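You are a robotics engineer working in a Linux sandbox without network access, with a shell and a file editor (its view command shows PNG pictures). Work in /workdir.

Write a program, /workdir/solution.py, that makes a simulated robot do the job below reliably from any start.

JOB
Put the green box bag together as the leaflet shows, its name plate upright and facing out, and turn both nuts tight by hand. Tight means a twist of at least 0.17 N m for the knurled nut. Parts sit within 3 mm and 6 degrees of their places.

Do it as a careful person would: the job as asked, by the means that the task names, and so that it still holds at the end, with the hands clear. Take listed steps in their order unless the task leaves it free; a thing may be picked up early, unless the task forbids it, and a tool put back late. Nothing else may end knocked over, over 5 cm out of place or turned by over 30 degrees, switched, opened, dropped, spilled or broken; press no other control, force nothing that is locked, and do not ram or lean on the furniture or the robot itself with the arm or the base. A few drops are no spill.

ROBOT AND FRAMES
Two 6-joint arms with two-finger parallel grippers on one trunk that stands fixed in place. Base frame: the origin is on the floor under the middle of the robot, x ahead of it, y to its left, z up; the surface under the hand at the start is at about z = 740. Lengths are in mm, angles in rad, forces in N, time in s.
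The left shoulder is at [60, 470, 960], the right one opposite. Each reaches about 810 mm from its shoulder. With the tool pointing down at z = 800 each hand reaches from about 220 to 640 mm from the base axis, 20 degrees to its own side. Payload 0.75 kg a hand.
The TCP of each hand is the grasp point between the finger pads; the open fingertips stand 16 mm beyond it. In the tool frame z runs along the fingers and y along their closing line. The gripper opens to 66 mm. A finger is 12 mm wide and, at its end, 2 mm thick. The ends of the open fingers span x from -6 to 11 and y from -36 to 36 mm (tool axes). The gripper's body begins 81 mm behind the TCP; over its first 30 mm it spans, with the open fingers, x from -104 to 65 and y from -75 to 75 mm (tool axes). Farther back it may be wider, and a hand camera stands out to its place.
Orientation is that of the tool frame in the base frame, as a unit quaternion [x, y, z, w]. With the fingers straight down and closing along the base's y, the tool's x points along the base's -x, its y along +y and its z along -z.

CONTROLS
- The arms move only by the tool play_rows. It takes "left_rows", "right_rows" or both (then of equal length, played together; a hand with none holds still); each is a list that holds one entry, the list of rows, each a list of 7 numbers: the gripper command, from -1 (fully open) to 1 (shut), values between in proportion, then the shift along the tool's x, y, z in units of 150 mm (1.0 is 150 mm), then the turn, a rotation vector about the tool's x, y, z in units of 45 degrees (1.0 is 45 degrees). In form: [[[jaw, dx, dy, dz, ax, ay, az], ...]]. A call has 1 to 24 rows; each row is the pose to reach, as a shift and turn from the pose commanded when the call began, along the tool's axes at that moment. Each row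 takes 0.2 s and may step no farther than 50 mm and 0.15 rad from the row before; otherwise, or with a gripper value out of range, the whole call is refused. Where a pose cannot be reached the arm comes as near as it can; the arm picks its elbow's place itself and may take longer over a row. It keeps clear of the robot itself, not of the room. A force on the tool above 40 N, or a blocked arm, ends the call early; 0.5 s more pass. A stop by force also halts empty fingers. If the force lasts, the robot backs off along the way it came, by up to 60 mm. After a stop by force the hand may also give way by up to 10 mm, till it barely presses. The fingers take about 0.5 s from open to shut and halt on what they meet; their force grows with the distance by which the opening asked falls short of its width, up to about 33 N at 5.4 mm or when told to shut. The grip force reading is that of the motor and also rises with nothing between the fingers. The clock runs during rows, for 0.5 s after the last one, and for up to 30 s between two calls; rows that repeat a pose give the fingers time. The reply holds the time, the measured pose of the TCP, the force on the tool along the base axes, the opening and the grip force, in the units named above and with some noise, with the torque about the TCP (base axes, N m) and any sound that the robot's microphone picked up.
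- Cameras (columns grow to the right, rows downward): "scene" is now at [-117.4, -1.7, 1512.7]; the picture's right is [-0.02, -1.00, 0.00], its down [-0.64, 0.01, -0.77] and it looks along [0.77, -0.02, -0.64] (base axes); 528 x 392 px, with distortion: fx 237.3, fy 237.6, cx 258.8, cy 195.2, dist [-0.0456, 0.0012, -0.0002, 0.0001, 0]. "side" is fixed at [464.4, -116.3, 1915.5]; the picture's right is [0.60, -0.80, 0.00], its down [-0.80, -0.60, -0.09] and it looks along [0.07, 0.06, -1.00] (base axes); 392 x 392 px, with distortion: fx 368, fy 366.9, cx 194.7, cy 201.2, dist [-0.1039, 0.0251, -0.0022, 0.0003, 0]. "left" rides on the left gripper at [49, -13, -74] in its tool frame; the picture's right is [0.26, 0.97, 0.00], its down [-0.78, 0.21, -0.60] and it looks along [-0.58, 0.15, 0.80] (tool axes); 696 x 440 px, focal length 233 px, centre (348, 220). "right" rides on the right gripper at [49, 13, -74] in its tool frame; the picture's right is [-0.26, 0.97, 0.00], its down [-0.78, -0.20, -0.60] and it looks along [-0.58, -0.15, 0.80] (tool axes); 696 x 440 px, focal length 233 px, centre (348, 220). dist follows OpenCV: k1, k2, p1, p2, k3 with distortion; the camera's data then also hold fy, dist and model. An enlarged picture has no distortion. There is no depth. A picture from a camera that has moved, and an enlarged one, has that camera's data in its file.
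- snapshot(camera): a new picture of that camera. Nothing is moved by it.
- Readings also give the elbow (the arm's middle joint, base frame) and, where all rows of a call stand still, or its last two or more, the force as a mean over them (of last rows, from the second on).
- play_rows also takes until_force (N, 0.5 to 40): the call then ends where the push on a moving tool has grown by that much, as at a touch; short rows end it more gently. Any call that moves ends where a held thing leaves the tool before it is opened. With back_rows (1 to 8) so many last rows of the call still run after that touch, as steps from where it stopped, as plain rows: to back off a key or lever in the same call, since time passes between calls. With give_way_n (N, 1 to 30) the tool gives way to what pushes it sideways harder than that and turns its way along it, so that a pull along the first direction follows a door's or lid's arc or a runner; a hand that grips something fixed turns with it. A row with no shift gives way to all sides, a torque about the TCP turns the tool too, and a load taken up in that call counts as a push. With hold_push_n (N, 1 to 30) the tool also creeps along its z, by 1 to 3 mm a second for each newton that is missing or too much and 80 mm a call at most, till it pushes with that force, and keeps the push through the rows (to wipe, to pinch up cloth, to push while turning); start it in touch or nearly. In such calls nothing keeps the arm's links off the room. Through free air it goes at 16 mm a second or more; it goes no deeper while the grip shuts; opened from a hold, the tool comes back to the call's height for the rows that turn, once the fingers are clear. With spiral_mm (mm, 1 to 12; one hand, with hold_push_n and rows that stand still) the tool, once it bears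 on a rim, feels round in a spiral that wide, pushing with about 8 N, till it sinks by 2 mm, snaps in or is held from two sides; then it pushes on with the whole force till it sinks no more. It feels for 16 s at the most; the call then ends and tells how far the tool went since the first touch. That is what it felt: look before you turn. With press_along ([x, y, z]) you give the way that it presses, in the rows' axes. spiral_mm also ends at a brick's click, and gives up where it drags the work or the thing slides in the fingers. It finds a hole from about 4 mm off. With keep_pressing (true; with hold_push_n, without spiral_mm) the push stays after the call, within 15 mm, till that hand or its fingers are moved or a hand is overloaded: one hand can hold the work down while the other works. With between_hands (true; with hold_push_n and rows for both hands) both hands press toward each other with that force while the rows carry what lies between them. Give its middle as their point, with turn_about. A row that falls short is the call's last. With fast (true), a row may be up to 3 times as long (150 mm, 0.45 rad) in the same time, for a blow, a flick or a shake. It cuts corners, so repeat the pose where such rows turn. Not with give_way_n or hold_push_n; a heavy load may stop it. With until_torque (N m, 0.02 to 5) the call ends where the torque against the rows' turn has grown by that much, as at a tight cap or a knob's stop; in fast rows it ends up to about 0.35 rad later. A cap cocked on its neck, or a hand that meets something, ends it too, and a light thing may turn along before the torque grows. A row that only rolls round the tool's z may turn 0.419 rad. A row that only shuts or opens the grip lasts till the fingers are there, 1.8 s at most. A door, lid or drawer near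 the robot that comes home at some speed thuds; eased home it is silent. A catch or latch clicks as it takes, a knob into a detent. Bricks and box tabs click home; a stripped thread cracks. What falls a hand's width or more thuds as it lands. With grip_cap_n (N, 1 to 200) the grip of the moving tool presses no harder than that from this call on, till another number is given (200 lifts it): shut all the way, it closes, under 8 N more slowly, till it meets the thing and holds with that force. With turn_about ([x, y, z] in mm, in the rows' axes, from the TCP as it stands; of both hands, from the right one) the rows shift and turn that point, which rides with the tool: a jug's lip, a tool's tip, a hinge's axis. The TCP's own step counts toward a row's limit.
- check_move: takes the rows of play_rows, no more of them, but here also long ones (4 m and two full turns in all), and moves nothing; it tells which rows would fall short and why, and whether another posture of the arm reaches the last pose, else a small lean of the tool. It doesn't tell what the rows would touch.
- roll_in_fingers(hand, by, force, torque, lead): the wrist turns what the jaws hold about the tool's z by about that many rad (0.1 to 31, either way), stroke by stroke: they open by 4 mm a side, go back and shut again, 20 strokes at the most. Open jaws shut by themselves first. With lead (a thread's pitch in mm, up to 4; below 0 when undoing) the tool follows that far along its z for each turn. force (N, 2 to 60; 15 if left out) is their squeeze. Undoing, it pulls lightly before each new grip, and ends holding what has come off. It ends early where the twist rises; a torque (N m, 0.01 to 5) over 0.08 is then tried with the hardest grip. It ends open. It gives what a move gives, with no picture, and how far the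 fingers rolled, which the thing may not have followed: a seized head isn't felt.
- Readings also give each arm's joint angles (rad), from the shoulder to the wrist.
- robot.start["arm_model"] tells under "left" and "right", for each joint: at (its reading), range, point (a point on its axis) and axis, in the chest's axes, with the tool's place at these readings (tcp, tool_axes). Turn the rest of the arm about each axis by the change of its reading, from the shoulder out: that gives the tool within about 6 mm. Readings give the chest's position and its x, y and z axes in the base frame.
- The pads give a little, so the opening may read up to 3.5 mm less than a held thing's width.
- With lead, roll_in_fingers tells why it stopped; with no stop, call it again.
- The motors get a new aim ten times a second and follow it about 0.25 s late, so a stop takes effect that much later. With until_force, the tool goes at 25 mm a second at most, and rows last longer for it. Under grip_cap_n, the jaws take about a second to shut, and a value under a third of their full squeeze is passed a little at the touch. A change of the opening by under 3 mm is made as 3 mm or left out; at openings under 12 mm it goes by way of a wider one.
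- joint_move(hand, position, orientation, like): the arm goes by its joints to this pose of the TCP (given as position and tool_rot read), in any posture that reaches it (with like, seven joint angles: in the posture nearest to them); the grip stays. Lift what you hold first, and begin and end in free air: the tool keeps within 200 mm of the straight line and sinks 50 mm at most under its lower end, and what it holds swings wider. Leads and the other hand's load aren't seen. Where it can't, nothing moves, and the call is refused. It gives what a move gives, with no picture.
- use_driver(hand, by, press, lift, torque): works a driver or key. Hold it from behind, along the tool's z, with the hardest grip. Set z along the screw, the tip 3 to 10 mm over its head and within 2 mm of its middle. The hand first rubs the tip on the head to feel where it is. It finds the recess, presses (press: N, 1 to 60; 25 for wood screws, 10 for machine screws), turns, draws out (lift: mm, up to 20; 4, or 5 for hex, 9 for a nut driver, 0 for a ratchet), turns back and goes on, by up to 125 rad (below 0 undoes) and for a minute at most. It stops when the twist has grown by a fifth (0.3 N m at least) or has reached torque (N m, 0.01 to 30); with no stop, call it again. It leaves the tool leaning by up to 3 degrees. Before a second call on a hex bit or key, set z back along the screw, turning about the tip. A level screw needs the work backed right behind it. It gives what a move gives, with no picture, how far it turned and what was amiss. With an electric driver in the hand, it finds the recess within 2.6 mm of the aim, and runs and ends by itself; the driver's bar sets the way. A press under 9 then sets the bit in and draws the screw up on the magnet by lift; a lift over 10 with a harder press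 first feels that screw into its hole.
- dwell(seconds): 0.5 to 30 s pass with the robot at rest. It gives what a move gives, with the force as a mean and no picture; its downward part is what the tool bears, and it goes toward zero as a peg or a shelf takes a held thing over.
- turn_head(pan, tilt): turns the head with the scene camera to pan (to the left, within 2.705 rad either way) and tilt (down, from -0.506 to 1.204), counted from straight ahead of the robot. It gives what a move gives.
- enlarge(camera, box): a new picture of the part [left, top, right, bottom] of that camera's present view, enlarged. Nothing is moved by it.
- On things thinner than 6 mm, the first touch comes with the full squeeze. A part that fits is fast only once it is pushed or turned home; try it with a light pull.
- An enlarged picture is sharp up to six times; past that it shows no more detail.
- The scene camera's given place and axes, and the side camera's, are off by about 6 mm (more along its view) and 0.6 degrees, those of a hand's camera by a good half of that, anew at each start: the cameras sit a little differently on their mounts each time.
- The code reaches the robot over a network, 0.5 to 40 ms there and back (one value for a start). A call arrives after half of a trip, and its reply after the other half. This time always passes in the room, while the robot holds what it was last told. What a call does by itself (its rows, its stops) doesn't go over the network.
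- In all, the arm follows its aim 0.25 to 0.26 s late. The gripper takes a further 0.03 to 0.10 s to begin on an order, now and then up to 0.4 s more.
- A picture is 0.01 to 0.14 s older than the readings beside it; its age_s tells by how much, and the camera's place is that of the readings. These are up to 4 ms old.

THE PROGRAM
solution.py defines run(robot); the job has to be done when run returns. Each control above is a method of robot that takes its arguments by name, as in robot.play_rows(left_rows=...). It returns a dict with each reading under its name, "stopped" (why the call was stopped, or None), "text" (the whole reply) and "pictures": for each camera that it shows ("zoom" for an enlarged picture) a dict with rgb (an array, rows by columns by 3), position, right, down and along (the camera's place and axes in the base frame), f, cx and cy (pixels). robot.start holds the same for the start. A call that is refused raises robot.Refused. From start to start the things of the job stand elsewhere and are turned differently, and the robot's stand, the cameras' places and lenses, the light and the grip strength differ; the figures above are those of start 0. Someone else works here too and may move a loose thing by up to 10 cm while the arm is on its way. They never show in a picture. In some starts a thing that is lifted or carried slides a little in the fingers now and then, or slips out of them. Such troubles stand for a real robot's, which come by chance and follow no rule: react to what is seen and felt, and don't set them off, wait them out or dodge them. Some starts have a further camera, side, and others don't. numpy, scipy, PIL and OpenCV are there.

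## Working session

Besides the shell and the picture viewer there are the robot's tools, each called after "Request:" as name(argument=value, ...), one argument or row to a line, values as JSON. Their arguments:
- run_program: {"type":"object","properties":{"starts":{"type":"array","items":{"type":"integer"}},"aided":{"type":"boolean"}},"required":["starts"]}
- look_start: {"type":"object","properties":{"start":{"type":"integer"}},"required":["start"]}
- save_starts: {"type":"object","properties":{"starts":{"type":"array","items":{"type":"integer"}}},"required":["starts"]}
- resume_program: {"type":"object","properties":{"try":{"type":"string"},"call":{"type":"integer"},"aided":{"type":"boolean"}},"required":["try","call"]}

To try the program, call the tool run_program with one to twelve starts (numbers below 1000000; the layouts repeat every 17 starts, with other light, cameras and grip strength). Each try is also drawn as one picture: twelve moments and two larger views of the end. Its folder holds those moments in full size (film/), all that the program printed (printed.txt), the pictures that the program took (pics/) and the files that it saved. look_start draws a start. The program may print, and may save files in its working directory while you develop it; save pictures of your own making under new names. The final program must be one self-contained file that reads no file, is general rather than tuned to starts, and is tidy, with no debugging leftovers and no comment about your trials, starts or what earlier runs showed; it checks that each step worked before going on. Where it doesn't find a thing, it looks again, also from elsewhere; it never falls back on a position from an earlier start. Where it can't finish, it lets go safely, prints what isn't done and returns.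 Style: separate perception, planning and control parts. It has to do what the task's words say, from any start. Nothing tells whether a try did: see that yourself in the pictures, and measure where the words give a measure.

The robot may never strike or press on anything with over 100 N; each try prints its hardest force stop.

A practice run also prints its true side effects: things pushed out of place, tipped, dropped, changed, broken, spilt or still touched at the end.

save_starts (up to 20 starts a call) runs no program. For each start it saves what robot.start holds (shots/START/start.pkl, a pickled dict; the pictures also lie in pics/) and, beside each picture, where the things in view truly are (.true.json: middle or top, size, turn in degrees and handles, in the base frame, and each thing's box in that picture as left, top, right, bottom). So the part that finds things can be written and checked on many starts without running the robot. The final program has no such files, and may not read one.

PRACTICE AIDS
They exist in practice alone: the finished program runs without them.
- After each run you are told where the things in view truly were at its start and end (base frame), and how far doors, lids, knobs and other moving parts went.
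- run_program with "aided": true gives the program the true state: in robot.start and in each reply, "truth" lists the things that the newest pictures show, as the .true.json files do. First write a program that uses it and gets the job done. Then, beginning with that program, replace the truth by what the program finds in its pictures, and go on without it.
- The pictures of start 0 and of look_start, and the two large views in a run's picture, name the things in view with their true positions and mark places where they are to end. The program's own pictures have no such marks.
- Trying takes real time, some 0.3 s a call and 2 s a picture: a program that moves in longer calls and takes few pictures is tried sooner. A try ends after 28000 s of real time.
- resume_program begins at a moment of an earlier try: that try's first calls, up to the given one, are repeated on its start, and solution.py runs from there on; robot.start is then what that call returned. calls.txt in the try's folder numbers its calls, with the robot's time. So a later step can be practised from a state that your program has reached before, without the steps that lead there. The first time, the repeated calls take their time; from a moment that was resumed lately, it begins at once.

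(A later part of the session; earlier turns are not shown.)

```bash
cd /workdir && cat src/b_shapes.py src/h_eyes.py; cat t37.py; cat exp/onlybag.py exp/devhook.py
```

```text
# =============================================================================
# Models: shapes made of convex pieces, and their edges
# =============================================================================

# Typical colour, and whether faces that look up are reliably the brighter ones.
MATERIALS = {
    "table": ((185, 172, 160), False), "green": ((42, 78, 52), True), "red": ((135, 24, 32), True),
    "brass": ((160, 112, 38), False), "tan": ((165, 122, 80), True), "steel": ((105, 120, 125), True),
    "glass": ((175, 170, 165), False), "amber": ((165, 78, 28), False), "black": ((30, 28, 28), False),
    "hole": ((70, 50, 25), False),
}
MATERIAL = {name: i for i, name in enumerate(MATERIALS)}


def tone(rgb):
    """Two log colour ratios and the log brightness: differences in them don't depend on the light."""
    r, g, b = np.moveaxis(np.log(np.maximum(np.asarray(rgb, np.float32), 0) + 8), -1, 0)
    return np.stack([r - g, g - b, (r + g + b) / 3], -1)


TONES = tone([colour for colour, _ in MATERIALS.values()])
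MATTE = np.array([matte for _, matte in MATERIALS.values()])


def box(xs, ys, zs):
    return np.array([(x, y, z) for x in xs for y in ys for z in zs], float)


def rounded_box(xs, ys, zs, radius):
    arc = np.linspace(0, np.pi / 2, 5)
    ball = np.array([(np.cos(a) * np.cos(b), np.sin(a) * np.cos(b), np.sin(b)) for a in arc for b in arc[:-1]]
                    + [(0, 0, 1)])
    low, high = np.min([xs, ys, zs], 1), np.max([xs, ys, zs], 1)
    core = (high - low) / 2 - radius
    return np.vstack([(low + high) / 2 + sign * (core + radius * ball) for sign in box(*[(-1, 1)] * 3)])


def circle(x, y, z, radius, sides=32):
    a = np.arange(sides) * 2 * np.pi / sides
    return np.c_[x + radius * np.cos(a), y + radius * np.sin(a), np.full(sides, z)]


def lathe(x, y, profile, sides=32):
    return np.vstack([circle(x, y, z, radius, sides) for radius, z in profile])


def mirrored(points, x=1, y=1):
    return points * np.array([x, y, 1])


def meets_box(eye, rays, low, high):
    t1, t2 = (low - eye) / rays, (high - eye) / rays
    return np.maximum(np.minimum(t1, t2).max(1), 0) < np.maximum(t1, t2).min(1)


class Shape:
    """pieces: (material, points) of convex pieces. marks: (material, other material, loop, face normal) of
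    outlines on a flat face, running anticlockwise round the first material. trust tells which points on the
    edges are modelled well enough to measure by."""

    def __init__(self, pieces, marks=(), grain=2.0, trust=None):
        self.points = np.vstack([p for _, p in pieces] + [m[2] for m in marks])
        self.materials = [MATERIAL[m] for m, _ in pieces]
        self.low, self.high = self.points.min(0), self.points.max(0)
        self.planes, self.bounds, self.corners = [], [], []
        edges, first = [], 0
        for piece, (material, points) in enumerate(pieces):
            hull = ConvexHull(points)
            self.planes.append(hull.equations[np.unique(hull.equations.round(4), axis=0, return_index=True)[1]])
            self.bounds.append((points.min(0), points.max(0)))
            self.corners.append(points[hull.vertices])
            for face, corners in enumerate(hull.simplices):
                for k, other in enumerate(hull.neighbors[face]):
                    a, b = hull.equations[face, :3], hull.equations[other, :3]
                    if other > face and a @ b < 0.9999:
                        edges.append((*(np.delete(corners, k) + first), *a, *b, MATERIAL[material], -1, piece))
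            first += len(points)
        for material, other, loop, normal in marks:
            for k in range(len(loop)):
                edges.append((first + k, first + (k + 1) % len(loop), *normal, *normal,
                              MATERIAL[material], MATERIAL[other], -1))
            first += len(loop)
        self._cut(np.array(edges), grain)
        self.cloud = self.at[np.unique((self.at / 3.5).round(), axis=0, return_index=True)[1]]
        self.trusted = np.ones(len(self.at), bool) if trust is None else trust(self.at)
        self.middle = (self.low + self.high) / 2
        self.hull = self.points[ConvexHull(self.points).vertices]

    def _cut(self, edges, grain):
        """Cuts the edges into short bits and leaves out those where two pieces join."""
        ends = edges[:, :2].astype(int)
        lengths = norm(self.points[ends[:, 1]] - self.points[ends[:, 0]])
        counts = np.ceil(lengths / grain).astype(int)
        index = np.repeat(np.arange(len(edges)), counts)
        share = np.concatenate([(np.arange(n) + 0.5) / n for n in counts])
        a, b = self.points[ends[index, 0]], self.points[ends[index, 1]]
        at, n1, n2 = a + share[:, None] * (b - a), edges[index, 2:5], edges[index, 5:8]
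        beside = unit(n2 - n1 * np.sum(n1 * n2, 1)[:, None]), unit(n1 - n2 * np.sum(n1 * n2, 1)[:, None])
        free = ~(self.contains(at + 0.2 * n2 - 0.05 * beside[1]) | self.contains(at + 0.2 * n1 - 0.05 * beside[0]))
        index = index[free]
        self.at, self.along, self.n1, self.n2 = at[free], unit(b - a)[free], n1[free], n2[free]
        self.length = (lengths / counts)[index]
        self.inner, self.outer, self.piece = edges[index, 8:].astype(int).T
        self.sharp = np.sum(self.n1 * self.n2, 1) < 0.8

    def skin(self, count):
        """Points spread evenly over the faces that look out into the open, with their normals (the longer, the more
        area a point stands for) and materials."""
        hulls = [ConvexHull(corners) for corners in self.corners]
        faces = np.vstack([hull.points[hull.simplices] for hull in hulls])
        normals = np.vstack([hull.equations[:, :3] for hull in hulls])
        materials = np.repeat(self.materials, [len(hull.simplices) for hull in hulls])
        areas = norm(np.cross(faces[:, 1] - faces[:, 0], faces[:, 2] - faces[:, 0]))
        rng = np.random.default_rng(0)
        face = rng.choice(len(faces), 30 * count, p=areas / areas.sum())
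        points = np.sum(faces[face] * rng.dirichlet(np.ones(3), len(face))[..., None], 1)
        shut_in = np.any([self.contains(points + way * normals[face]) for way in (0.3, *range(2, 160, 2))], 0)
        points, normals, materials = points[~shut_in], normals[face[~shut_in]], materials[face[~shut_in]]
        gaps, nearest, picked = np.full(len(points), np.inf), np.zeros(len(points), int), []
        for k in range(count):
            picked.append(gaps.argmax())
            apart = norm(points - points[picked[-1]]) + 20 * norm(normals - normals[picked[-1]])
            gaps, nearest = np.minimum(gaps, apart), np.where(apart < gaps, k, nearest)
        shares = np.bincount(nearest) * count / len(points)
        return points[picked], normals[picked] * shares[:, None], materials[picked]

    def contains(self, points):
        inside = np.zeros(len(points), bool)
        for planes, (low, high) in zip(self.planes, self.bounds):
            near = np.flatnonzero(((points > low) & (points < high)).all(1))
            inside[near] |= (points[near] @ planes[:, :3].T + planes[:, 3]).max(1) < 0
        return inside

    def distance(self, points, within=40.0):
        """How far the nearest of the points is from the shape (a little short of that near its corners)."""
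        least = within
        for planes, (low, high) in zip(self.planes, self.bounds):
            near = points[((points > low - least) & (points < high + least)).all(1)]
            if len(near):
                least = min(least, (near @ planes[:, :3].T + planes[:, 3]).max(1).min())
        return least

    def cast(self, eye, rays, skip=-1):
        """Where eye + t * ray first meets the shape, but for each ray's piece to skip: t, material and normal."""
        first, material, normal = np.full(len(rays), np.inf), np.zeros(len(rays), int), np.zeros((len(rays), 3))
        rays = np.where(np.abs(rays) < 1e-9, 1e-9, rays)
        if not meets_box(eye, rays, self.low, self.high).any():
            return first, material, normal
        for piece, (planes, bounds, stuff) in enumerate(zip(self.planes, self.bounds, self.materials)):
            near = np.flatnonzero(meets_box(eye, rays, *bounds) & (skip != piece))
            if not len(near):
                continue
            rate = rays[near] @ planes[:, :3].T
            t = -(planes[:, :3] @ eye + planes[:, 3]) / np.where(np.abs(rate) < 1e-9, 1e-9, rate)
            entries = np.where(rate <= -1e-9, t, -np.inf)
            enter, leave = entries.max(1), np.where(rate > -1e-9, t, np.inf).min(1)
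            hit = (enter < leave) & (enter > 0) & (enter < first[near])
            first[near[hit]], material[near[hit]] = enter[hit], stuff
            normal[near[hit]] = planes[entries[hit].argmax(1), :3]
        return first, material, normal

    def edges_seen_from(self, eye):
        """Bits of outline, crease and mark that face the eye; with each the normal of its nearer face, the way
        across it that leads off that face, and whether it is outline."""
        view = unit(eye - self.at)
        c1, c2 = np.sum(self.n1 * view, 1), np.sum(self.n2 * view, 1)
        outline = c1 * c2 < 0
        mark = self.outer >= 0
        index = np.flatnonzero((outline | ((np.minimum(c1, c2) > 0.08) & (self.sharp | mark))) & self.trusted)
        swap = (c2 > c1)[index, None]
        near, far = np.where(swap, self.n2[index], self.n1[index]), np.where(swap, self.n1[index], self.n2[index])
        off = np.cross(self.along[index], near)
        off *= np.where(mark[index] | (np.sum(off * far, 1) > 0), 1, -1)[:, None]
        across = unit(np.cross(self.along[index], view[index]))
        across *= np.sign(np.sum(across * off, 1))[:, None]
        return index, near, far, across, outline[index]


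# =============================================================================
# Perception: taking pictures and keeping the world up to date
# =============================================================================

# How a thing may have moved unseen: a swing round the closing line of the fingers, and a doubt.
SLIDES = [(0.0, spread(3, 0, 0, 2)), (0.0, spread(18, 0, 0, 10))]
SLIPS = [(0.0, np.array([1.5, 0.3, 1.5, 0.02, 0.04, 0.02]))] + [
    (swing * DEG, np.array([5, 0.5, 5, 0.03, 0.15, 0.03])) for swing in (0, 22, -22, 44, -44, 66, -66, 88, -88)]


class Eyes:
    def __init__(self, link, world, pictures):
        self.link, self.world = link, world
        self.whole = {camera: Picture(camera, pictures[camera]) for camera in ("scene", *HANDS)}
        self.unread = {"plate"}

    def picture(self, camera, points=None, margin=8.0):
        """A new picture, enlarged as far as the points and a margin (mm) round them allow."""
        whole = self.whole[camera]
        eye = self.world.place(whole.camera)
        low, size = np.zeros(2), whole.size
        if points is not None:
            depth = apply(inverse(eye), points)[:, 2]
            pixels = whole.pixels(eye, points)
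            seen = (depth > 20) & whole.holds(pixels, -60)
            if seen.any():
                border = (margin * whole.f / depth[seen])[:, None]
                corners = np.clip([(pixels[seen] - border).min(0), (pixels[seen] + border).max(0)], 0, whole.size)
                size = whole.size * np.clip(((corners[1] - corners[0]) / whole.size).max(), 1 / 6, 1)
                low = np.clip(corners.mean(0) - size / 2, 0, whole.size - size)
        if size[0] > 0.9 * whole.size[0]:
            data = self.link.call("snapshot", camera=camera)["pictures"][camera]
        else:
            data = self.link.call("enlarge", camera=camera, box=np.r_[low, low + size].tolist())["pictures"]["zoom"]
        return Picture(camera, data, self.world.readings())

    def table_pictures(self):
        return [self.picture("scene", np.vstack([box((215, 750), ys, (TABLE,)), box((720,), ys, (TABLE + 90,))]), 0)
                for ys in ((-20, 520), (-520, 20))]

    def outline(self, names):
        return np.vstack([apply(place, shape.cloud) for shape, place in self.world.bodies(names)])

    # --- things whose place is known ------------------------------------------------------------------------

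    def _track(self, picture, name):
        """Measures a thing. If it doesn't fit well where it was, it may have slid: on the table, or in the fingers."""
        world, parent = self.world, self.world.parent[name]
        if parent in HANDS:
            slides, about = SLIPS, world.place(parent) @ pose(PAD)
        else:
            slides, about = () if parent == "bag" else SLIDES, pose(world.place(name)[:3, 3])
        spins = kind_of(name).is_round and abs(world.place(name)[:3, 2] @ about[:3, 2]) > 0.9
        proves_swing = 0.87 if name in NUTS else 0.72  # a nut is nearly a ball
        start = world.snapshot()
        share = world.measure(picture, name)
        best = share or 0.0, world.snapshot()
        for swing, slide in slides:
            if share is None or best[0] > (0.68 if swing else 0.8):
                break
            world.restore(start)
            world.local[name] = pose(PAD, rot_y(swing)) @ pose(-PAD) @ world.local[name]
            world.shake(parent if parent in STOCK else name, slide * [1, 1, 1, 1, 1, not spins], about)
            wider = world.measure(picture, name) or 0.0
            if wider > max(best[0] + 0.08, proves_swing if swing else 0.72 if best[0] >= ENOUGH_EDGES else 0.63):
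                best = wider, world.snapshot()
        world.restore(best[1])
        return best[0] >= ENOUGH_EDGES

    def _read(self, picture, name):
        """Tells which way round a part is from what its face shows, unless that is settled."""
        if name in self.unread:
            flip, settled = READERS[name](picture, self.world, name)
            if flip is not None:
                self.world.flip(name, flip)
            if settled:
                self.unread.remove(name)

    def _read_anew(self, name, pictures):
        if name in READERS:
            self.unread.add(name)
        for picture in pictures[::-1]:
            with self.world.as_in(picture):
                self._read(picture, name)

    def look(self, camera, names, points=None, also=()):
        """Measures the things, and in passing some more, in one picture; returns those that were seen."""
        doubt = max(np.sqrt(np.trace(self.world.doubt(camera + " camera", name)[:3, :3])) for name in names)
        picture = self.picture(camera, self.outline(names) if points is None else points, 6 + 3 * doubt)
        seen = {name for name in names if self._track(picture, name)}
        for name in seen:
            self._read(picture, name)
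        return seen | {name for name in also if (self.world.measure(picture, name) or 0) >= ENOUGH_EDGES}

    def height_in_bag(self, name, picture):
        """How far above its seat a picture shows a part; None if it doesn't show it there."""
        world = self.world
        with world.as_in(picture):
            self._track(picture, "bag")
            saved = world.snapshot()
< truncated lines 281-303 >
... of the table for all that isn't known and should be standing upright."""
        world = self.world
        for name in THINGS:
            if not world.knows(name) and not world.in_bag(name) and name not in world.upset:
                overview = Overview(pictures, world, world.things())
                any(self._confirm(camera, name, place) for place in guesses(overview, name, world.load_of(name)))

    def _gone(self, pictures, name):
        """The bag is checked by its edges, the mirror (which has no colour of its own) only from close by."""
        if name == "bag":
            return not self.look("scene", [name])
        others = [thing for thing in self.world.things() if thing not in (name, *self.world.load_of(name))]
        return name != "mirror" and Overview(pictures, self.world, others).score(self.world.bodies([name])) < 0.22

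    def review_table(self):
        """Looks over the table with the scene camera, and searches for what has moved or is missing."""
        world, pictures = self.world, self.table_pictures()
        gone = [name for name in world.things() if world.parent[name] in (None, *STOCK) and self._gone(pictures, name)]
        for name in {world.parent[name] or name for name in gone}:
            world.forget(name)
        self._search("scene", pictures)

    def look_about(self, hand):
        """Measures all that a hand's camera shows, which also teaches the arm's errors, and searches for the rest."""
        picture = self.picture(hand)
        for name in [hand, *self.world.things()]:
            if name not in STOCK:
                self.world.measure(picture, name)
        self._search(hand, [picture])
        return picture

    # --- things that may lie anyhow -------------------------------------------------------------------------

    def _pose_search(self, name, pictures):
        views = []
        for picture in pictures:
            with self.world.as_in(picture):
                views.append(Evidence(picture, self.world))
        return PoseSearch(name, views, apply(self.world.last_place[name], kind_of(name).shape.middle))

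    def likely_spots(self, name, pictures):
        """Where the middle of a lost part may be, the likeliest first."""
        search = self._pose_search(name, pictures)
        places = search.best(3, by_middle=True)
        scores = search.score(places, 1.2)
        return search.middles(places[scores > max(0.4 * scores.max(), 0.05)])

    def _fit_guess(self, name, pictures):
        """Fits a part to some pictures; returns the mean share of its edges that are there, and what else speaks
        for the fit: that it explains many edges, and that it cuts into nothing."""
        world, shares, extent, signs = self.world, [], 1.0, 0.0
        for picture in pictures[::-1]:
            with world.as_in(picture):
                share = world.measure(picture, name)
                if share is not None:
                    shares, extent = shares + [share], extent + share * world.edges(picture, name).extent
                signs += 0.15 * hole_shows(picture, world, name) if name in NUTS else 0.0
        others = self.outline([thing for thing in world.things() if thing != name] or [name])
        overlap = -kind_of(name).shape.distance(apply(inverse(world.place(name)), others), -2.0) - 2
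        return np.mean(shares or [0.0]), signs + 0.15 * np.log(extent) - 0.05 * overlap

    def identify(self, name, pictures, least):
        """Makes out how a lost part lies from some close pictures; keeps the best fit if it is at least so good."""
        world, search = self.world, self._pose_search(name, pictures)
        start = world.snapshot()
        best = -np.inf, 0.0, start
        for place, doubt, favour in search.guesses():
            world.restore(start)
            world.put(name, place, np.full(6, 1e-3))
            world.shake(name, doubt, pose(search.middles(place)))
            fit, signs = self._fit_guess(name, pictures)
            merit = fit + signs + favour + 0.2 * search.score(world.place(name)) / len(pictures) + 0.02 * place[2, 2]
            best = max(best, (merit, fit, world.snapshot()), key=lambda one: one[0])
        world.restore(best[2] if best[1] >= least else start)
        if world.knows(name):
            world.upset.discard(name)
            self._choose_flip(name, pictures)
            self._bed(name)
        return world.knows(name)

    def _bed(self, name):
        """A part that is found nearly flat on the table lies right on it."""
        place, shape = self.world.place(name), kind_of(name).shape
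        faces = np.vstack([place[:3, :3].T, -place[:3, :3].T])
        top = faces[faces[:, 2].argmax()]
        flat = on_table(shape, nudged(place, np.r_[0, 0, 0, np.cross(top, UP)]))
        if top[2] > np.cos(3.5 * DEG) and abs(apply(flat, shape.middle)[2] - apply(place, shape.middle)[2]) < 3:
            self.world.know(name, flat, spread(50, 0.3, 0.5, 50))

    def _choose_flip(self, name, pictures):
        """A flat part likely lies the way round that is nearest to how it was; its face may tell better."""
        world, kind = self.world, kind_of(name)
        if kind.is_flat:
            changes = inverse(world.last_place[name]) @ world.place(name) @ kind.flips
            likeness = np.trace(changes[:, :3, :3], axis1=1, axis2=2) + 2 * changes[:, 2, 2]
            world.flip(name, kind.flips[np.argmax(likeness - norm(changes[:, :3, 3]) / 60)])
        self._read_anew(name, pictures)
from dev import *
load_src(globals(),'i')
src=open('src/c_parts.py').read();i=src.index('def bag_shape');j=src.index('# Too little light')
exec(src[i:j].replace('def bag_shape():','def sq(k,px,ky=1):').replace('Shape(pieces,','Shape([(m,(p-[px,0,92])*[k,ky,1]+[px,0,92]) for m,p in pieces],'))
for run,m0,m1 in (('050_start209',70,80),('050_start3',86,96),('050_start202',88,98)):
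    R=Run(run,globals());st=R.meas[m0]
    for m in (m0,m1):
        out=[]
        for k in np.arange(0.86,0.95,0.01):
            w=R.world(m0);w.joints=dict(R.meas[m]['joints']);hand=w.parent['bag'];px=95*np.sign(w.relative('bag',hand)[0,3])
            w.shake('bag',np.array([1.2,.4,1,.06,.025,.06]),w.place(hand)@pose(PAD));w.shake(hand,spread(2,2,.5,.5))
            w.shapes['bag']=sq(k,px);a=w.local['bag'];s=w.measure(R.picture(R.meas[m]['call']),'bag');out.append(f"{k:.2f}:{s:.2f}({turn_vector(w.local['bag'][:3,:3]@a[:3,:3].T)[0]/DEG:.1f})")
        print(run,m,'gap',w.gap[hand],' '.join(out))


def run_(self):
    self.persist(self.survey);builtins.print(self.persist(self.bring_bag),_pl(self.world.place('bag')))
Job.run=run_
_trace(Hand,'_check_load',lambda s,a,r:f"off {step_between(inverse(s.grip.tool),s.world.relative(s.name,s.part))*[1,1,1,57.3,57.3,57.3]} slip {s.slip()}")


import pickle,time,sys,os,traceback
np.set_printoptions(precision=2,suppress=True,linewidth=160)
import builtins
_out=open('log.txt','w')
def print(*a,**k):
    builtins.print(*a,file=_out,flush=True)
    if str(a[0]).startswith(('EXC','Not done','Done','Setback')): builtins.print(*a)
LOG=[];MEAS=[];T0=time.time()
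class Tap:
    def __init__(s,r): s._r=r;s.start=r.start;s.Refused=r.Refused;LOG.append(('start',{},r.start))
    def __getattr__(s,name):
        def f(**k):
            r=getattr(s._r,name)(**k);Tap.N+=1;LOG.append((name,k,r))
            if r.get('stopped'): print('  STOP',Tap.N,name,r['stopped'])
            t=r.get('text','')
            for l in t.split('\n'):
                if 'sound' in l.lower() or 'hear' in l.lower() or 'thud' in l or 'click' in l: print('  SOUND',Tap.N,l[:200])
            return r
        return f
Tap.N=0
_measure=World.measure
def measure_(self,picture,name):
    before=self.snapshot();j=dict(self.joints);g=dict(self.gap);a=self.relative(picture.camera,name)
    share=_measure(self,picture,name);b=self.relative(picture.camera,name)
    d=step_between(np.eye(4),inverse(a)@b)*[1,1,1,57.3,57.3,57.3]
    if share is not None:
        MEAS.append(dict(call=Tap.N,name=name,share=share,before=before[:3]+(np.diag(before[3]).astype(np.float32),),after=self.snapshot()[:3],joints=j,gap=g,lw=float(self.shapes['lining'].high[1]*2)))
        print(f'   m{len(MEAS)-1} c{Tap.N} {picture.camera[:-7]} f{picture.f:.0f} {name} {share:.2f}',' '.join(f'{x:.1f}' for x in d))
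    return share
World.measure=measure_
def _trace(cls,name,show=lambda s,a,r:''):
    fn=getattr(cls,name)
    def w(s,*a,**k):
        n=Tap.N;t=time.process_time()
        r=fn(s,*a,**k);print(f'{" " if cls is not Job else "== "}{name} c{n}-{Tap.N} {time.process_time()-t:.0f}s',show(s,a,r));return r
    setattr(cls,name,w)
_trace(Arm,'settle',lambda s,a,r:f"{r} miss {np.array(s.miss(*a[:3]))} sag {(s.sag*1000).round()}")
_trace(Hand,'take',lambda s,a,r:f"{a[0]} {s.name} lean {a[1].lean/DEG:.0f} gap {s.arm.gap} off {step_between(inverse(a[1].tool),s.world.relative(s.name,a[0]))*[1,1,1,57.3,57.3,57.3]}")
for _n in ('set_down','press_on','steady_bag'): _trace(Hand,_n,lambda s,a,r:f"{s.name} F {s.link.last[s.name+'_ft_force']}")
_trace(Insertion,'_engage',lambda s,a,r:f"{r} height {s.height():.1f}")
_trace(Insertion,'_sinks_to',lambda s,a,r:f"{r} {np.array(s.arm.miss(a[0],s.hand.underside(),-UP))} Fz {s.hand.link.last[s.hand.name+'_ft_force'][2]}")
_trace(ThreadStart,'_takes',lambda s,a,r:f"{r} height {s.height():.1f}")
_trace(NutTurning,'_take_anew',lambda s,a,r:f"nut {s.world.local[s.nut][2,3]-125:.1f} in hand {s.world.relative(s.hand.name,s.nut)[:3,3]} gap {s.arm.gap} bag {s.world.place('bag')[:2,3]} {yaw_of(s.world.place('bag'))/DEG:.1f}")
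_trace(NutTurning,'_turn_firmly',lambda s,a,r:f"in hand {s.world.relative(s.hand.name,s.nut)[:3,3]} gap {s.arm.gap} "+' '.join(f"{x*100:.0f}" for x in r))
_trace(Arm,'press',lambda s,a,r:f"{r} {s.link.last[s.hand+'_ft_force']} q-c {((s.world.joints[s.hand]-s.command)*1000).round()}")
_trace(Finder,'height_in_bag',lambda s,a,r:f"{a[0]} {r if r is None else round(r,1)}")
_score=Overview.score;SC=[]
def score_(s,b): r=_score(s,b);SC.append(r);return r
Overview.score=score_
_gone=Eyes._gone
def gone_(s,p,n):
    r=_gone(s,p,n)
    if SC and not isinstance(SC[-1],str): SC[-1]=f"{n[:2]}{SC[-1]*100:.0f}"
    return r
Eyes._gone=gone_
def _sc(s,a,r):
    t=' '.join(map(str,SC));SC.clear();return t+f" unknown {[n for n in THINGS if not s.world.knows(n)]}"
_trace(Eyes,'review_table',_sc)
for _n in ('survey','bring_bag','fit','tighten'): _trace(Job,_n,lambda s,a,r:f"{a} t={time.time()-T0:.0f} clock {s.link.last.get('clock')} "+(str(step_between(SEATS[a[0]],s.world.relative('bag',a[0]))*[1,1,1,57.3,57.3,57.3]) if a else ''))
def _pl(T): return f"{T[:3,3].round()} tilt {tilt_of(T)/DEG:.0f} yaw {yaw_of(T)/DEG:.0f}"
def _cy(c): return f"{c.hand} lean {c.grip.lean/DEG:.0f} pinch {c.grip.pinch.frame[:3,3]} w{c.grip.width} cost {c.cost:.1f} goal {_pl(c.goal)}" if c.hand else 'NONE'
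_trace(Eyes,'likely_spots',lambda s,a,r:f"{a[0]} near {s.world.last_place[a[0]][:3,3].round()} {r.round().tolist()}")
FG=[];_fg=Eyes._fit_guess
def fg_(s,n,p):
    global print
    pr=print;print=lambda *a,**k:None;k=len(MEAS);r=_fg(s,n,p);print=pr;del MEAS[k:];FG.append((sum(r),r[0],s.world.place(n)));return r
Eyes._fit_guess=fg_
def _id(s,a,r):
    t=' | '.join(f"m{m:.2f} e{e:.2f} t{tilt_of(T)/DEG:.0f}" for m,e,T in sorted(FG,key=lambda o:-o[0])[:3]);FG.clear()
    w=s.world;IDS.append(dict(call=Tap.N,name=a[0],ok=r,snap=w.snapshot(),last=w.last_place[a[0]],pics=[(p.call,p.readings) for p in a[1]]))
    return f"{a[0]} {r} {_pl(w.place(a[0])) if r else ''} unread {s.unread} {t}"
IDS=[];_trace(Eyes,'identify',_id)
_picture=Eyes.picture
def picture_(s,*a,**k): p=_picture(s,*a,**k);p.call=Tap.N;return p
Eyes.picture=picture_
_trace(Planner,'relay',lambda s,a,r:f"{s.name} picks {len(a[0])} {_cy(r)}")
_trace(Planner,'push',lambda s,a,r:f"{s.name} {r[0]} {r[2]} "+(f'slant {slant(r[1])/DEG:.0f} at {r[1][:3,3]}' if r[0] else ''))
_trace(Arm,'move_by',lambda s,a,r:f"{a[0]} {s.tool[:3,3]} F {s.link.last[s.hand+'_ft_force']}")
_trace(Planner,'anywhere',lambda s,a,r:f"{s.name} {_cy(r)}")
_trace(Job,'_seating',lambda s,a,r:f"{_cy(r)[:60]} slip {a[0].slip()[0]:.1f} {a[0].slip()[1]/DEG:.1f}")
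for _n,_f in list(READERS.items()):
    def _w(p,w,n,f=_f):
        r=f(p,w,n)
        if r[0] is not None: print('  READ',n,p.camera,'c',getattr(p,'call',0),[k for k,F in enumerate(kind_of(n).flips) if np.allclose(F,r[0])],r[1])
        return r
    READERS[_n]=_w
PLAY=[];_play=Arm._play
def play_(s,commands,**k):
    q0=s.world.joints[s.hand];c0=s.command
    try: _play(s,commands,**k)
    finally: PLAY.append(dict(call=Tap.N,hand=s.hand,q0=q0,c0=c0,commands=np.array(commands),q=s.world.joints[s.hand],side=s.side.copy(),sag=s.sag.copy(),by=sys._getframe(1).f_code.co_name,load=s.world.riding_on(s.hand)))
Arm._play=play_
STATES=[];RESUME=None
_persist=Job.persist
_locate=Job.locate
def locate_(job,name):
    _locate(job,name)
    if getattr(job,'tag',None): keep(job,job.tag)
Job.locate=locate_
def persist_(job,step,*a):
    job.tag=('' if step==job.fit else 'tighten ')+a[0] if a else None
    if a: keep(job,job.tag)
    return _persist(job,step,*a)
def keep(job,tag):
    w=job.world
    if not any(x.part for x in job.hands.values()): STATES.append(dict(call=Tap.N,tag=tag,snap=w.snapshot(),joints=dict(w.joints),gap=dict(w.gap),
        sets=(set(w.missed),set(w.upset),set(job.eyes.unread),dict(w.last_place)),arms={h:(x.arm.command,x.arm.opening,x.arm.sag,x.arm.side) for h,x in job.hands.items()},
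        whole={c:{k:v for k,v in p.__dict__.items() if k!='smooth'} for c,p in job.eyes.whole.items()}))
Job.persist=persist_
def resumed(robot):
    S=RESUME;Tap.N=S['call'];LOG.extend([('none',{},{})]*S['call'])
    job=Job.__new__(Job);w=job.world=World(np.eye(4));w.restore(S['snap']);w.joints=dict(S['joints']);w.gap=dict(S['gap'])
    job.link=Link(robot,w);e=job.eyes=Eyes.__new__(Eyes);e.link,e.world,e.whole=job.link,w,{}
    for c,d in S['whole'].items(): e.whole[c]=Picture.__new__(Picture);e.whole[c].__dict__.update(d)
    job.hands={h:Hand(job.link,w,e,h) for h in HANDS}
    for h,x in job.hands.items(): x.arm.command,x.arm.opening,x.arm.sag,x.arm.side=S['arms'][h]
    names=list(SEATS);job.failed_grips=[];job.insertions=0;job.finder=Finder(w,e,job.hands)
    w.missed,w.upset,e.unread,w.last_place=S.get('sets',(set(),set(),{'plate'},w.last_place))
    steps=[(job.fit,n,n) for n in names]+[(job.tighten,n,'tighten '+n) for n in NUTS];tags=[x[2] for x in steps]
    for f,n,_ in steps[tags.index(S['tag']):tags.index(S['until'])+1]:
        if not job.persist(f,n): print('Not done:',n);break
_run=run
def run(robot):
    try: (resumed if RESUME else _run)(Tap(robot))
    except Exception as e: print("EXC",repr(e),[f"{f.name}:{f.lineno}" for f in traceback.extract_tb(e.__traceback__) if f.name!="w"])
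    finally:
        for _,_,r in LOG:
            for p in (r.get('pictures') or {}).values(): p.pop('rgb',None)
        pickle.dump(dict(log=LOG,meas=MEAS,play=PLAY,states=STATES,ids=IDS),open('dev.pkl','wb'))
```

```bash
cd /workdir && cat src/c_parts.py; cat dev.py
```

```text
# =============================================================================
# Models: the parts. x runs along a part, -y is its front, and the origin is the middle of its underside
# =============================================================================

TABLE, WORK_AREA = 740.0, np.array([[195.0, -560.0], [750.0, 560.0]])
BAG_TOP, STUD_X, STUD_TOP = 105.0, 95.0, 134.0
BOTH = (1, -1)


def rib(inner, outer, ys, bottom, top, tip, taper):
    """One side of a groove; its top slopes away from the groove."""
    return np.vstack([box((inner, outer), ys, (bottom, top - taper)),
                      box((outer + np.sign(inner - outer) * tip, outer), ys, (top,))])


def walls(material, outside, cavity_x, cavity_y, floor):
    """An open box with the given outside, as five convex pieces."""
    ends, sides = outside.copy(), outside.copy()
    ends[:, 0] = np.where(outside[:, 0] < 0, cavity_x, outside[:, 0])
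    sides[:, 0] = np.sign(outside[:, 0]) * cavity_x
    sides[:, 1] = np.where(outside[:, 1] < 0, cavity_y, outside[:, 1])
    pieces = [mirrored(ends, x=s) for s in BOTH] + [mirrored(sides, y=s) for s in BOTH]
    return [(material, p) for p in pieces + [box((-cavity_x, cavity_x), (-cavity_y, cavity_y), (0, floor))]]


def stud_holes(z, radius):
    return [("hole", "brass", circle(s * STUD_X, 0, z, radius, 24), UP) for s in BOTH]


def bag_shape():
    pieces = walls("green", rounded_box((-110, 110), (-36, 36), (0, BAG_TOP), 4.9), 79.9, 31, 9)
    pieces.append(("brass", box((-29, 29), (-44, -36), (66.9, 70.4))))
    for s in BOTH:
        pieces += [("brass", lathe(s * STUD_X, 0, [(2.95, BAG_TOP), (2.95, STUD_TOP - 1), (2, STUD_TOP)], 24)),
                   ("brass", box((s * 25.6, s * 29), (-44, -36), (70.4, 102.7))),
                   ("brass", box((s * 21.6, s * 25.6), (-44, -41.3), (70.4, 99.8)))]
    return Shape(pieces, trust=lambda p: p[:, 2] > 12)


# Too little light gets this deep into the bag to show any edges.
SHADE = Shape([("black", box((-79, 79), (-30, 30), (10, 82)))], grain=50)


@lru_cache(None)
def lining_shape(width=61):
    """A grip across the lining squashes it to a smaller width."""
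    pieces = walls("tan", box((-79.5, 79.5), (-30.5, 30.5), (0, 96)), 76.5, 27.5, 3)
    pieces += [("tan", rib(x + k * 2.9, x + k * 6, (s * 24.5, s * 27.5), 3, 94.6, 1.15, 4.7))
               for x in (33.85, -33.85) for k in BOTH for s in BOTH]
    return Shape([(material, points * [1, width / 61, 1]) for material, points in pieces],
                 trust=lambda p: (p[:, 2] > 70) | (np.abs(p[:, 0]) > 79) | (np.abs(p[:, 1]) > width / 2 - 0.5))


def divider_shape():
    return Shape([("red", box((-27.1, 27.1), (-2.4, 2.4), (0, 90)))]
                 + [("red", rib(k * 3, k * 6.2, (s * 2.4, s * 5.6), 0, 90, 1.1, 4.3)) for k in BOTH for s in BOTH])


GLASS = np.array([26.2, 39.3])


def mirror_shape():
    glass = np.array([(x * GLASS[0], -2.45, 44 + z * GLASS[1]) for x, z in ((-1, -1), (1, -1), (1, 1), (-1, 1))])
    return Shape([("steel", box((-30.9, 30.9), (-2.45, 2.45), (0, 88)))],
                 [("glass", "steel", mirrored(glass, s, s), (0, -s, 0)) for s in BOTH])


# The name on the plate's front, in cells 0.5 mm wide and 1 mm high.
LETTERING = np.array([[" .+#".index(cell) for cell in row] for row in (
    "                                                                            ",
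    "   ....   ..              .+.                                               ",
    "  .+##+  .+#+.            .++.                                              ",
    "   +##+  .###.    ..  ....+++.  ...         .....    ..   ..     ..   ...   ",
    "   +##+. .##+.   +##+.++..+##. .+##.  ... .+++.+++  +##. .+#+.  .##. .+#+.  ",
    "   +##+   +##+   +##+.   .###+  +###....  +##+.+++  +##.  +##.  +##.  +##.  ",
    "  .###+   .###.  +##.     ###+   +###+.   +##+.     +##.  +##.  +##.  +##+  ",
    "  .###+   .##+.  +##.    .###+    +##+.   .##+.     +##.  +##.  +##.  +##+  ",
    "   .++.  ....    .++.     .++.    .++.     .....    .++.  .++.  ....  ..+.  ",
    "                                                                            ")], np.float32)


def plate_shape():
    return Shape([("brass", box((-25, 25), (-1.75, 1.75), (0, 32)))], grain=1)


def rim_shape():
    return Shape([("brass", box((s * 72.5, s * 112), (-44, 44), (0, 6))) for s in BOTH]
                 + [("brass", box((-72.5, 72.5), (s * 25.05, s * 44), (0, 6))) for s in BOTH], stud_holes(6, 3.9))


def handle_shape():
    b = np.arange(16) * np.pi / 8
    rings = [np.c_[(63.2 + 6.84 * np.cos(b)) * np.cos(a), 6.84 * np.sin(b), 3.3 + (62.8 + 6.84 * np.cos(b)) * np.sin(a)]
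             for a in np.linspace(0, np.pi, 17)[1:-1]]
    return Shape([("brass", box((s * 51.2, s * 109), (-12.9, 12.9), (0, 5.5))) for s in BOTH]
                 + [("brass", lathe(s * 62.7, 0, [(8.2, 5.5), (8.2, 15)], 16)) for s in BOTH]
                 + [("amber", np.vstack(pair)) for pair in zip(rings, rings[1:])], stud_holes(5.5, 3.8),
                 trust=lambda p: (p[:, 2] > 20) | ((p[:, 2] < 6) & (np.hypot(np.abs(p[:, 0]) - 62.7, p[:, 1]) > 9)))


def washer_shape():
    return Shape([("red", lathe(0, 0, [(11.5, 0), (12.5, 1), (12.5, 7), (11.5, 8)], 48))],
                 [("red", "red", circle(0, 0, 8, 4.2, 24), UP)], grain=1)


def nut_shape():
    dome = [(12.5 * np.cos(a), 12 + 10.8 * np.sin(a)) for a in np.linspace(0.15, 1.45, 9)]
    return Shape([("brass", lathe(0, 0, [(12.5, 0), (12.5, 12)] + dome, 48))],
                 [("brass", "brass", circle(0, 0, 0, 4.2, 24)[::-1], -UP)], grain=1)


HOLDER_SLOTS = {"divider 1": -101.0, "divider 2": -34.0, "mirror": 38.0, "plate": 106.0}


def holder_shape():
    clips = [("tan", box((x + k * apart - 5, x + k * apart + 5), (s * 3, s * 9), (6, top)))
             for x, apart, top in zip(HOLDER_SLOTS.values(), (17, 17, 20, 15), (24, 24, 24, 16))
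             for k in BOTH for s in BOTH]
    return Shape([("tan", box((-135, 135), (-22, 22), (0, 6)))] + clips, trust=lambda p: np.abs(p[:, 1]) > 10)


def rest_shape():
    return Shape([("tan", box((s * 74, s * 86), (-50, 50), (0, 14))) for s in BOTH]
                 + [("tan", box((-74, 74), (-6, 6), (0, 4)))])


class Pinch:
    """Two opposite faces to hold a part by. point lies between the pads, which close along across and come in
    along inward; steady: good enough to fit the part with; soft: the faces give under a squeeze."""

    def __init__(self, point, across, width, inward=(0, 0, -1), cost=0.0, steady=True, soft=False):
        y, z = np.asarray(across, float), np.asarray(inward, float)
        self.frame = pose(point, np.c_[np.cross(y, z), y, z])
        self.width, self.cost, self.steady, self.soft = width, cost, steady, soft


class Kind:
    """A kind of part. alike: the poses in which it looks and fits the same. tumbles: the other ways it may lie.
    A flat part has the same outline however it is flipped."""

    def __init__(self, shape, pinches=(), alike=(np.eye(4),), tumbles=(), is_round=False, is_flat=False):
        self.shape, self.pinches, self.alike, self.is_round, self.is_flat = shape, pinches, alike, is_round, is_flat
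        self.flips = [np.eye(4)] + [half_turn(axis, shape.middle[2]) for axis in (Y, UP, X)]
        self.rests = [shift(z=-(shape.points @ axes[2]).min()) @ pose(axes=axes) for axes in (np.eye(3), *tumbles)]


def half_turn(axis, z=0.0):
    return shift(z=z) @ pose(axes=turn(np.pi * np.asarray(axis))) @ shift(z=-z)


def round_pinches(z, inward=-UP, **traits):
    return [Pinch((0, 0, z), rot_z(a) @ X, 25, rot_z(a) @ inward, **traits) for a in np.arange(12) * 15 * DEG]


def panel_pinches(width, thickness, height, top):
    """For a panel that has fallen: by its long edges, with the fingertips just level with its far face; and by its
    faces, from below or from a side."""
    return ([Pinch((0, 0, top), X, width, cost=4)]
            + [Pinch((0, s * (thickness / 2 - 4.4), z), X, width, s * Y, 4, z == top)
               for s in BOTH for z in (top, height / 2, height - top)]
            + [Pinch((s * (width / 2 - 9), 0, z), Y, thickness, -s * X, 4, False)
               for s in BOTH for z in (top, height - top)])


def crown_pinches():
    """For the top of the handle's arch, from straight above or from aside."""
    return [Pinch((0, 0, 67), rot_x(a * DEG) @ Y, 13.7, rot_x(a * DEG) @ -UP, (a / 15) ** 2, a == 0)
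            for a in range(-45, 46, 5)]


def leg_pinches(angle):
    """For a handle on its side: across the arch, this far up from a foot."""
    radii = [np.array([s * np.cos(angle), 0, np.sin(angle)]) for s in BOTH]
    return [Pinch(63 * radius + 3.3 * UP, radius, 13.7, s * Y, 4, False) for radius in radii for s in BOTH]


REVERSIBLE = (np.eye(4), half_turn(UP))
ON_FACE, ON_END, TOPSY = rot_x(90 * DEG), rot_y(90 * DEG), rot_x(180 * DEG)
KINDS = {
    "bag": Kind(bag_shape(), [Pinch((s * STUD_X, 0, 92), X, 30) for s in BOTH], tumbles=(ON_FACE, ON_FACE.T)),
    "lining": Kind(lining_shape(), [Pinch((0, 0, 86), Y, 61, soft=True), Pinch((0, 0, 12), Y, 61, UP, 1, False, True)]
                   + [Pinch((0, s * 29, 78), Y, 3, cost=1, steady=False) for s in BOTH]
                   + [Pinch((s * 78, y, z), X, 3, cost=2 + abs(y) / 4, steady=False)
                      for s in BOTH for y, z in ((0, 78), (8, 84), (-8, 84))], REVERSIBLE, (ON_FACE, ON_END, TOPSY)),
    "divider": Kind(divider_shape(), [Pinch((0, 0, 80), Y, 12)] + panel_pinches(54.2, 4.8, 90, 80), REVERSIBLE,
                    (ON_FACE, ON_END), is_flat=True),
    "mirror": Kind(mirror_shape(), [Pinch((0, 0, 78), Y, 4.9)] + panel_pinches(61.8, 4.9, 88, 78), REVERSIBLE,
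                   (ON_FACE, ON_END), is_flat=True),
    "plate": Kind(plate_shape(), [Pinch((0, 0, 27), Y, 3.5)] + panel_pinches(50, 3.5, 32, 26),
                  tumbles=(ON_FACE, ON_FACE.T), is_flat=True),
    "rim": Kind(rim_shape(), [Pinch((x, s * 34.5, 5.5), Y, 19, cost=abs(x) / 12, steady=not x)
                              for s in BOTH for x in (0, 45, -45)]
                + [Pinch((s * 92.2, 0, 5.5), X, 39.5, cost=2, steady=False) for s in BOTH], REVERSIBLE, is_flat=True),
    "handle": Kind(handle_shape(), crown_pinches() + leg_pinches(20 * DEG) + leg_pinches(60 * DEG),
                   REVERSIBLE, (rot_x(96 * DEG),)),
    "washer": Kind(washer_shape(), round_pinches(6.5), REVERSIBLE, (ON_FACE,), is_round=True, is_flat=True),
    "nut": Kind(nut_shape(), round_pinches(10.5) + [pinch for z, inward in ((7, Y), (7, -Y), (5, UP))
                                                    for pinch in round_pinches(z, inward, cost=1, steady=False)],
                REVERSIBLE, (rot_x(86 * DEG), rot_x(163 * DEG)), is_round=True),
    "holder": Kind(holder_shape()),
    "rest": Kind(rest_shape()),
}

# What the two stands carry at first, and where.
STOCK = {"holder": {name: shift(x, 0, 6) for name, x in HOLDER_SLOTS.items()}, "rest": {"rim": shift(z=14)}}

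# Where each part sits in the bag, in the leaflet's order.
SEATS = {
    "lining": shift(z=9),
    "divider 1": pose((-33.85, 0, 12), rot_z(90 * DEG)), "divider 2": pose((33.85, 0, 12), rot_z(90 * DEG)),
    "mirror": shift(z=12), "plate": shift(0, -38.6, 70.4), "rim": shift(z=105), "handle": shift(z=111),
    "washer 1": shift(-STUD_X, 0, 117), "washer 2": shift(STUD_X, 0, 117),
    "nut 1": shift(-STUD_X, 0, 125), "nut 2": shift(STUD_X, 0, 125),
}
THINGS = ("bag", *STOCK, *SEATS)
NUTS = ("nut 1", "nut 2")
THREAD_PITCH = 1.0


class Fit:
    """How a part goes in. entry: how far above its seat it begins to engage. hosts: what it slides into.
    snug: along which of its x and y it has next to no play. bias: where to aim beside the seat, along y.
    last: the way that it slides by itself, because the fingers don't fit into the bag beside it.
    top: where to press if it sticks."""

    def __init__(self, entry, top, hosts=("bag",), snug=(0, 0), bias=0.0, last=0.0):
        self.entry, self.top, self.hosts = entry, top, hosts
        self.snug, self.bias, self.last = np.array([*snug, 0]), bias, last


FITS = {
    "lining": Fit(96, (0, 29, 96), snug=(1, 1), last=19),
    "divider": Fit(93, (0, 0, 90), ("lining",), (1, 0)),
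    "mirror": Fit(90, (0, 0, 88), ("divider 1", "divider 2"), (1, 0)),
    "plate": Fit(32.3, (0, 0, 32), snug=(1, 0), bias=0.8, last=15),
    "rim": Fit(29, (0, 31, 6)), "handle": Fit(23, (0, 0, 73)), "washer": Fit(17, (0, 9, 8)), "nut": Fit(9, (0, 0, 23)),
}


def fit_of(name):
    return FITS[name.split()[0]]


def kind_of(name):
    return KINDS[name.split()[0]]
import glob,json,pickle,sys,time,os
import numpy as np, cv2
from PIL import Image
np.set_printoptions(precision=2,suppress=True,linewidth=170)
def load_src(g,upto='y'):
    for f in sorted(glob.glob('/workdir/src/*.py')):
        if os.path.basename(f)[0]<=upto: exec(compile(open(f).read(),f,'exec'),g)
def rundir(run): return glob.glob(f'/workdir/runs/{run}' if '_' in run else f'/workdir/runs/{run}_*')[0]
def picdata(run,n):
    f=n if isinstance(n,str) else glob.glob(rundir(run)+f'/pics/{n:03d}_*.png')[0]
    d=json.load(open(f[:-4]+'.json'));d['rgb']=np.array(Image.open(f).convert('RGB'));return d
def dots(im,px,col,scale,r=1.0):
    for p in px: cv2.circle(im,tuple(int(round(v*16)) for v in np.clip((p+.5)*scale-.5,-999,9999)),int(16*r),col,-1,cv2.LINE_AA,4)
def overlay(world,picture,names,scale=1.5,rot=True,text=''):
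    im=cv2.resize(np.clip(picture.smooth,0,255).astype(np.uint8),None,fx=scale,fy=scale,interpolation=cv2.INTER_CUBIC)
    for n in names:
        if n not in world.local: continue
        e=world.edges(picture,n)
        if not len(e): continue
        s,x=e.profiles(4);good=(s*np.exp(-.5*(x/1.4)**2)).max(1)>0.15
        dots(im,e.pixels[good],(0,255,255),scale);dots(im,e.pixels[~good],(255,0,255),scale)
    if rot and picture.camera!='scene camera': im=np.ascontiguousarray(im[::-1,::-1])
    cv2.putText(im,text,(4,14),0,.5,(255,255,0),1)
    return im
def sheet(ims,out='/workdir/pics/m.png',cols=2):
    w=max(i.shape[1] for i in ims);h=max(i.shape[0] for i in ims)
    M=np.zeros((h*((len(ims)+cols-1)//cols),w*cols,3),np.uint8)
    for k,i in enumerate(ims): M[k//cols*h:k//cols*h+i.shape[0],k%cols*w:k%cols*w+i.shape[1]]=i
    Image.fromarray(M).save(out)
def layout(s):
    T={}
    for f in glob.glob(f'/workdir/shots/{s%17}/pics/*.true.json'):
        for t in json.load(open(f))['things']: T[(t['name'],tuple(t['centre']))]=t
    return list(T.values())
class Run:
    """logged run: pictures by call number, measurements"""
    def __init__(s,run,g):
        s.dir=rundir(run);s.g=g;d=pickle.load(open(s.dir+'/dev.pkl','rb'));s.log=d['log'];s.meas=d['meas']
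        s.calls=[k for k,(n,a,r) in enumerate(s.log) if n in('snapshot','enlarge')]
        s.files=[f for f in sorted(glob.glob(s.dir+'/pics/*.png'),key=lambda f:int(os.path.basename(f).split('_')[0])) if not os.path.basename(f).startswith('000_')]
        s.files=s.files[len(s.files)-len(s.calls):]
    def data(s,call):
        call=max(c for c in s.calls if c<=call);n,a,r=s.log[call];d=dict(list(r['pictures'].values())[0])
        d['rgb']=np.array(Image.open(s.files[s.calls.index(call)]).convert('RGB'));return a['camera'],d
    def picture(s,call): return s.g['Picture'](*s.data(call))
    def world(s,m,after=False):
        M=s.meas[m];w=s.g['World'](np.eye(4));st=M['before']
        w.restore((M['after'] if after else st[:3])+(np.diag(st[3].astype(float)) if st[3].ndim==1 else st[3].astype(float),));w.joints=dict(M['joints']);w.gap=dict(M['gap']);w.shapes['lining']=s.g['lining_shape'](round(M.get('lw',61),1));return w
    def show(s,m,scale=1.0,after=True,names=None):
        M=s.meas[m];return overlay(s.world(m,after),s.picture(M['call']),names or [M['name']],scale,text=f"m{m} c{M['call']} {M['name']} {M['share']}"[:34])
```

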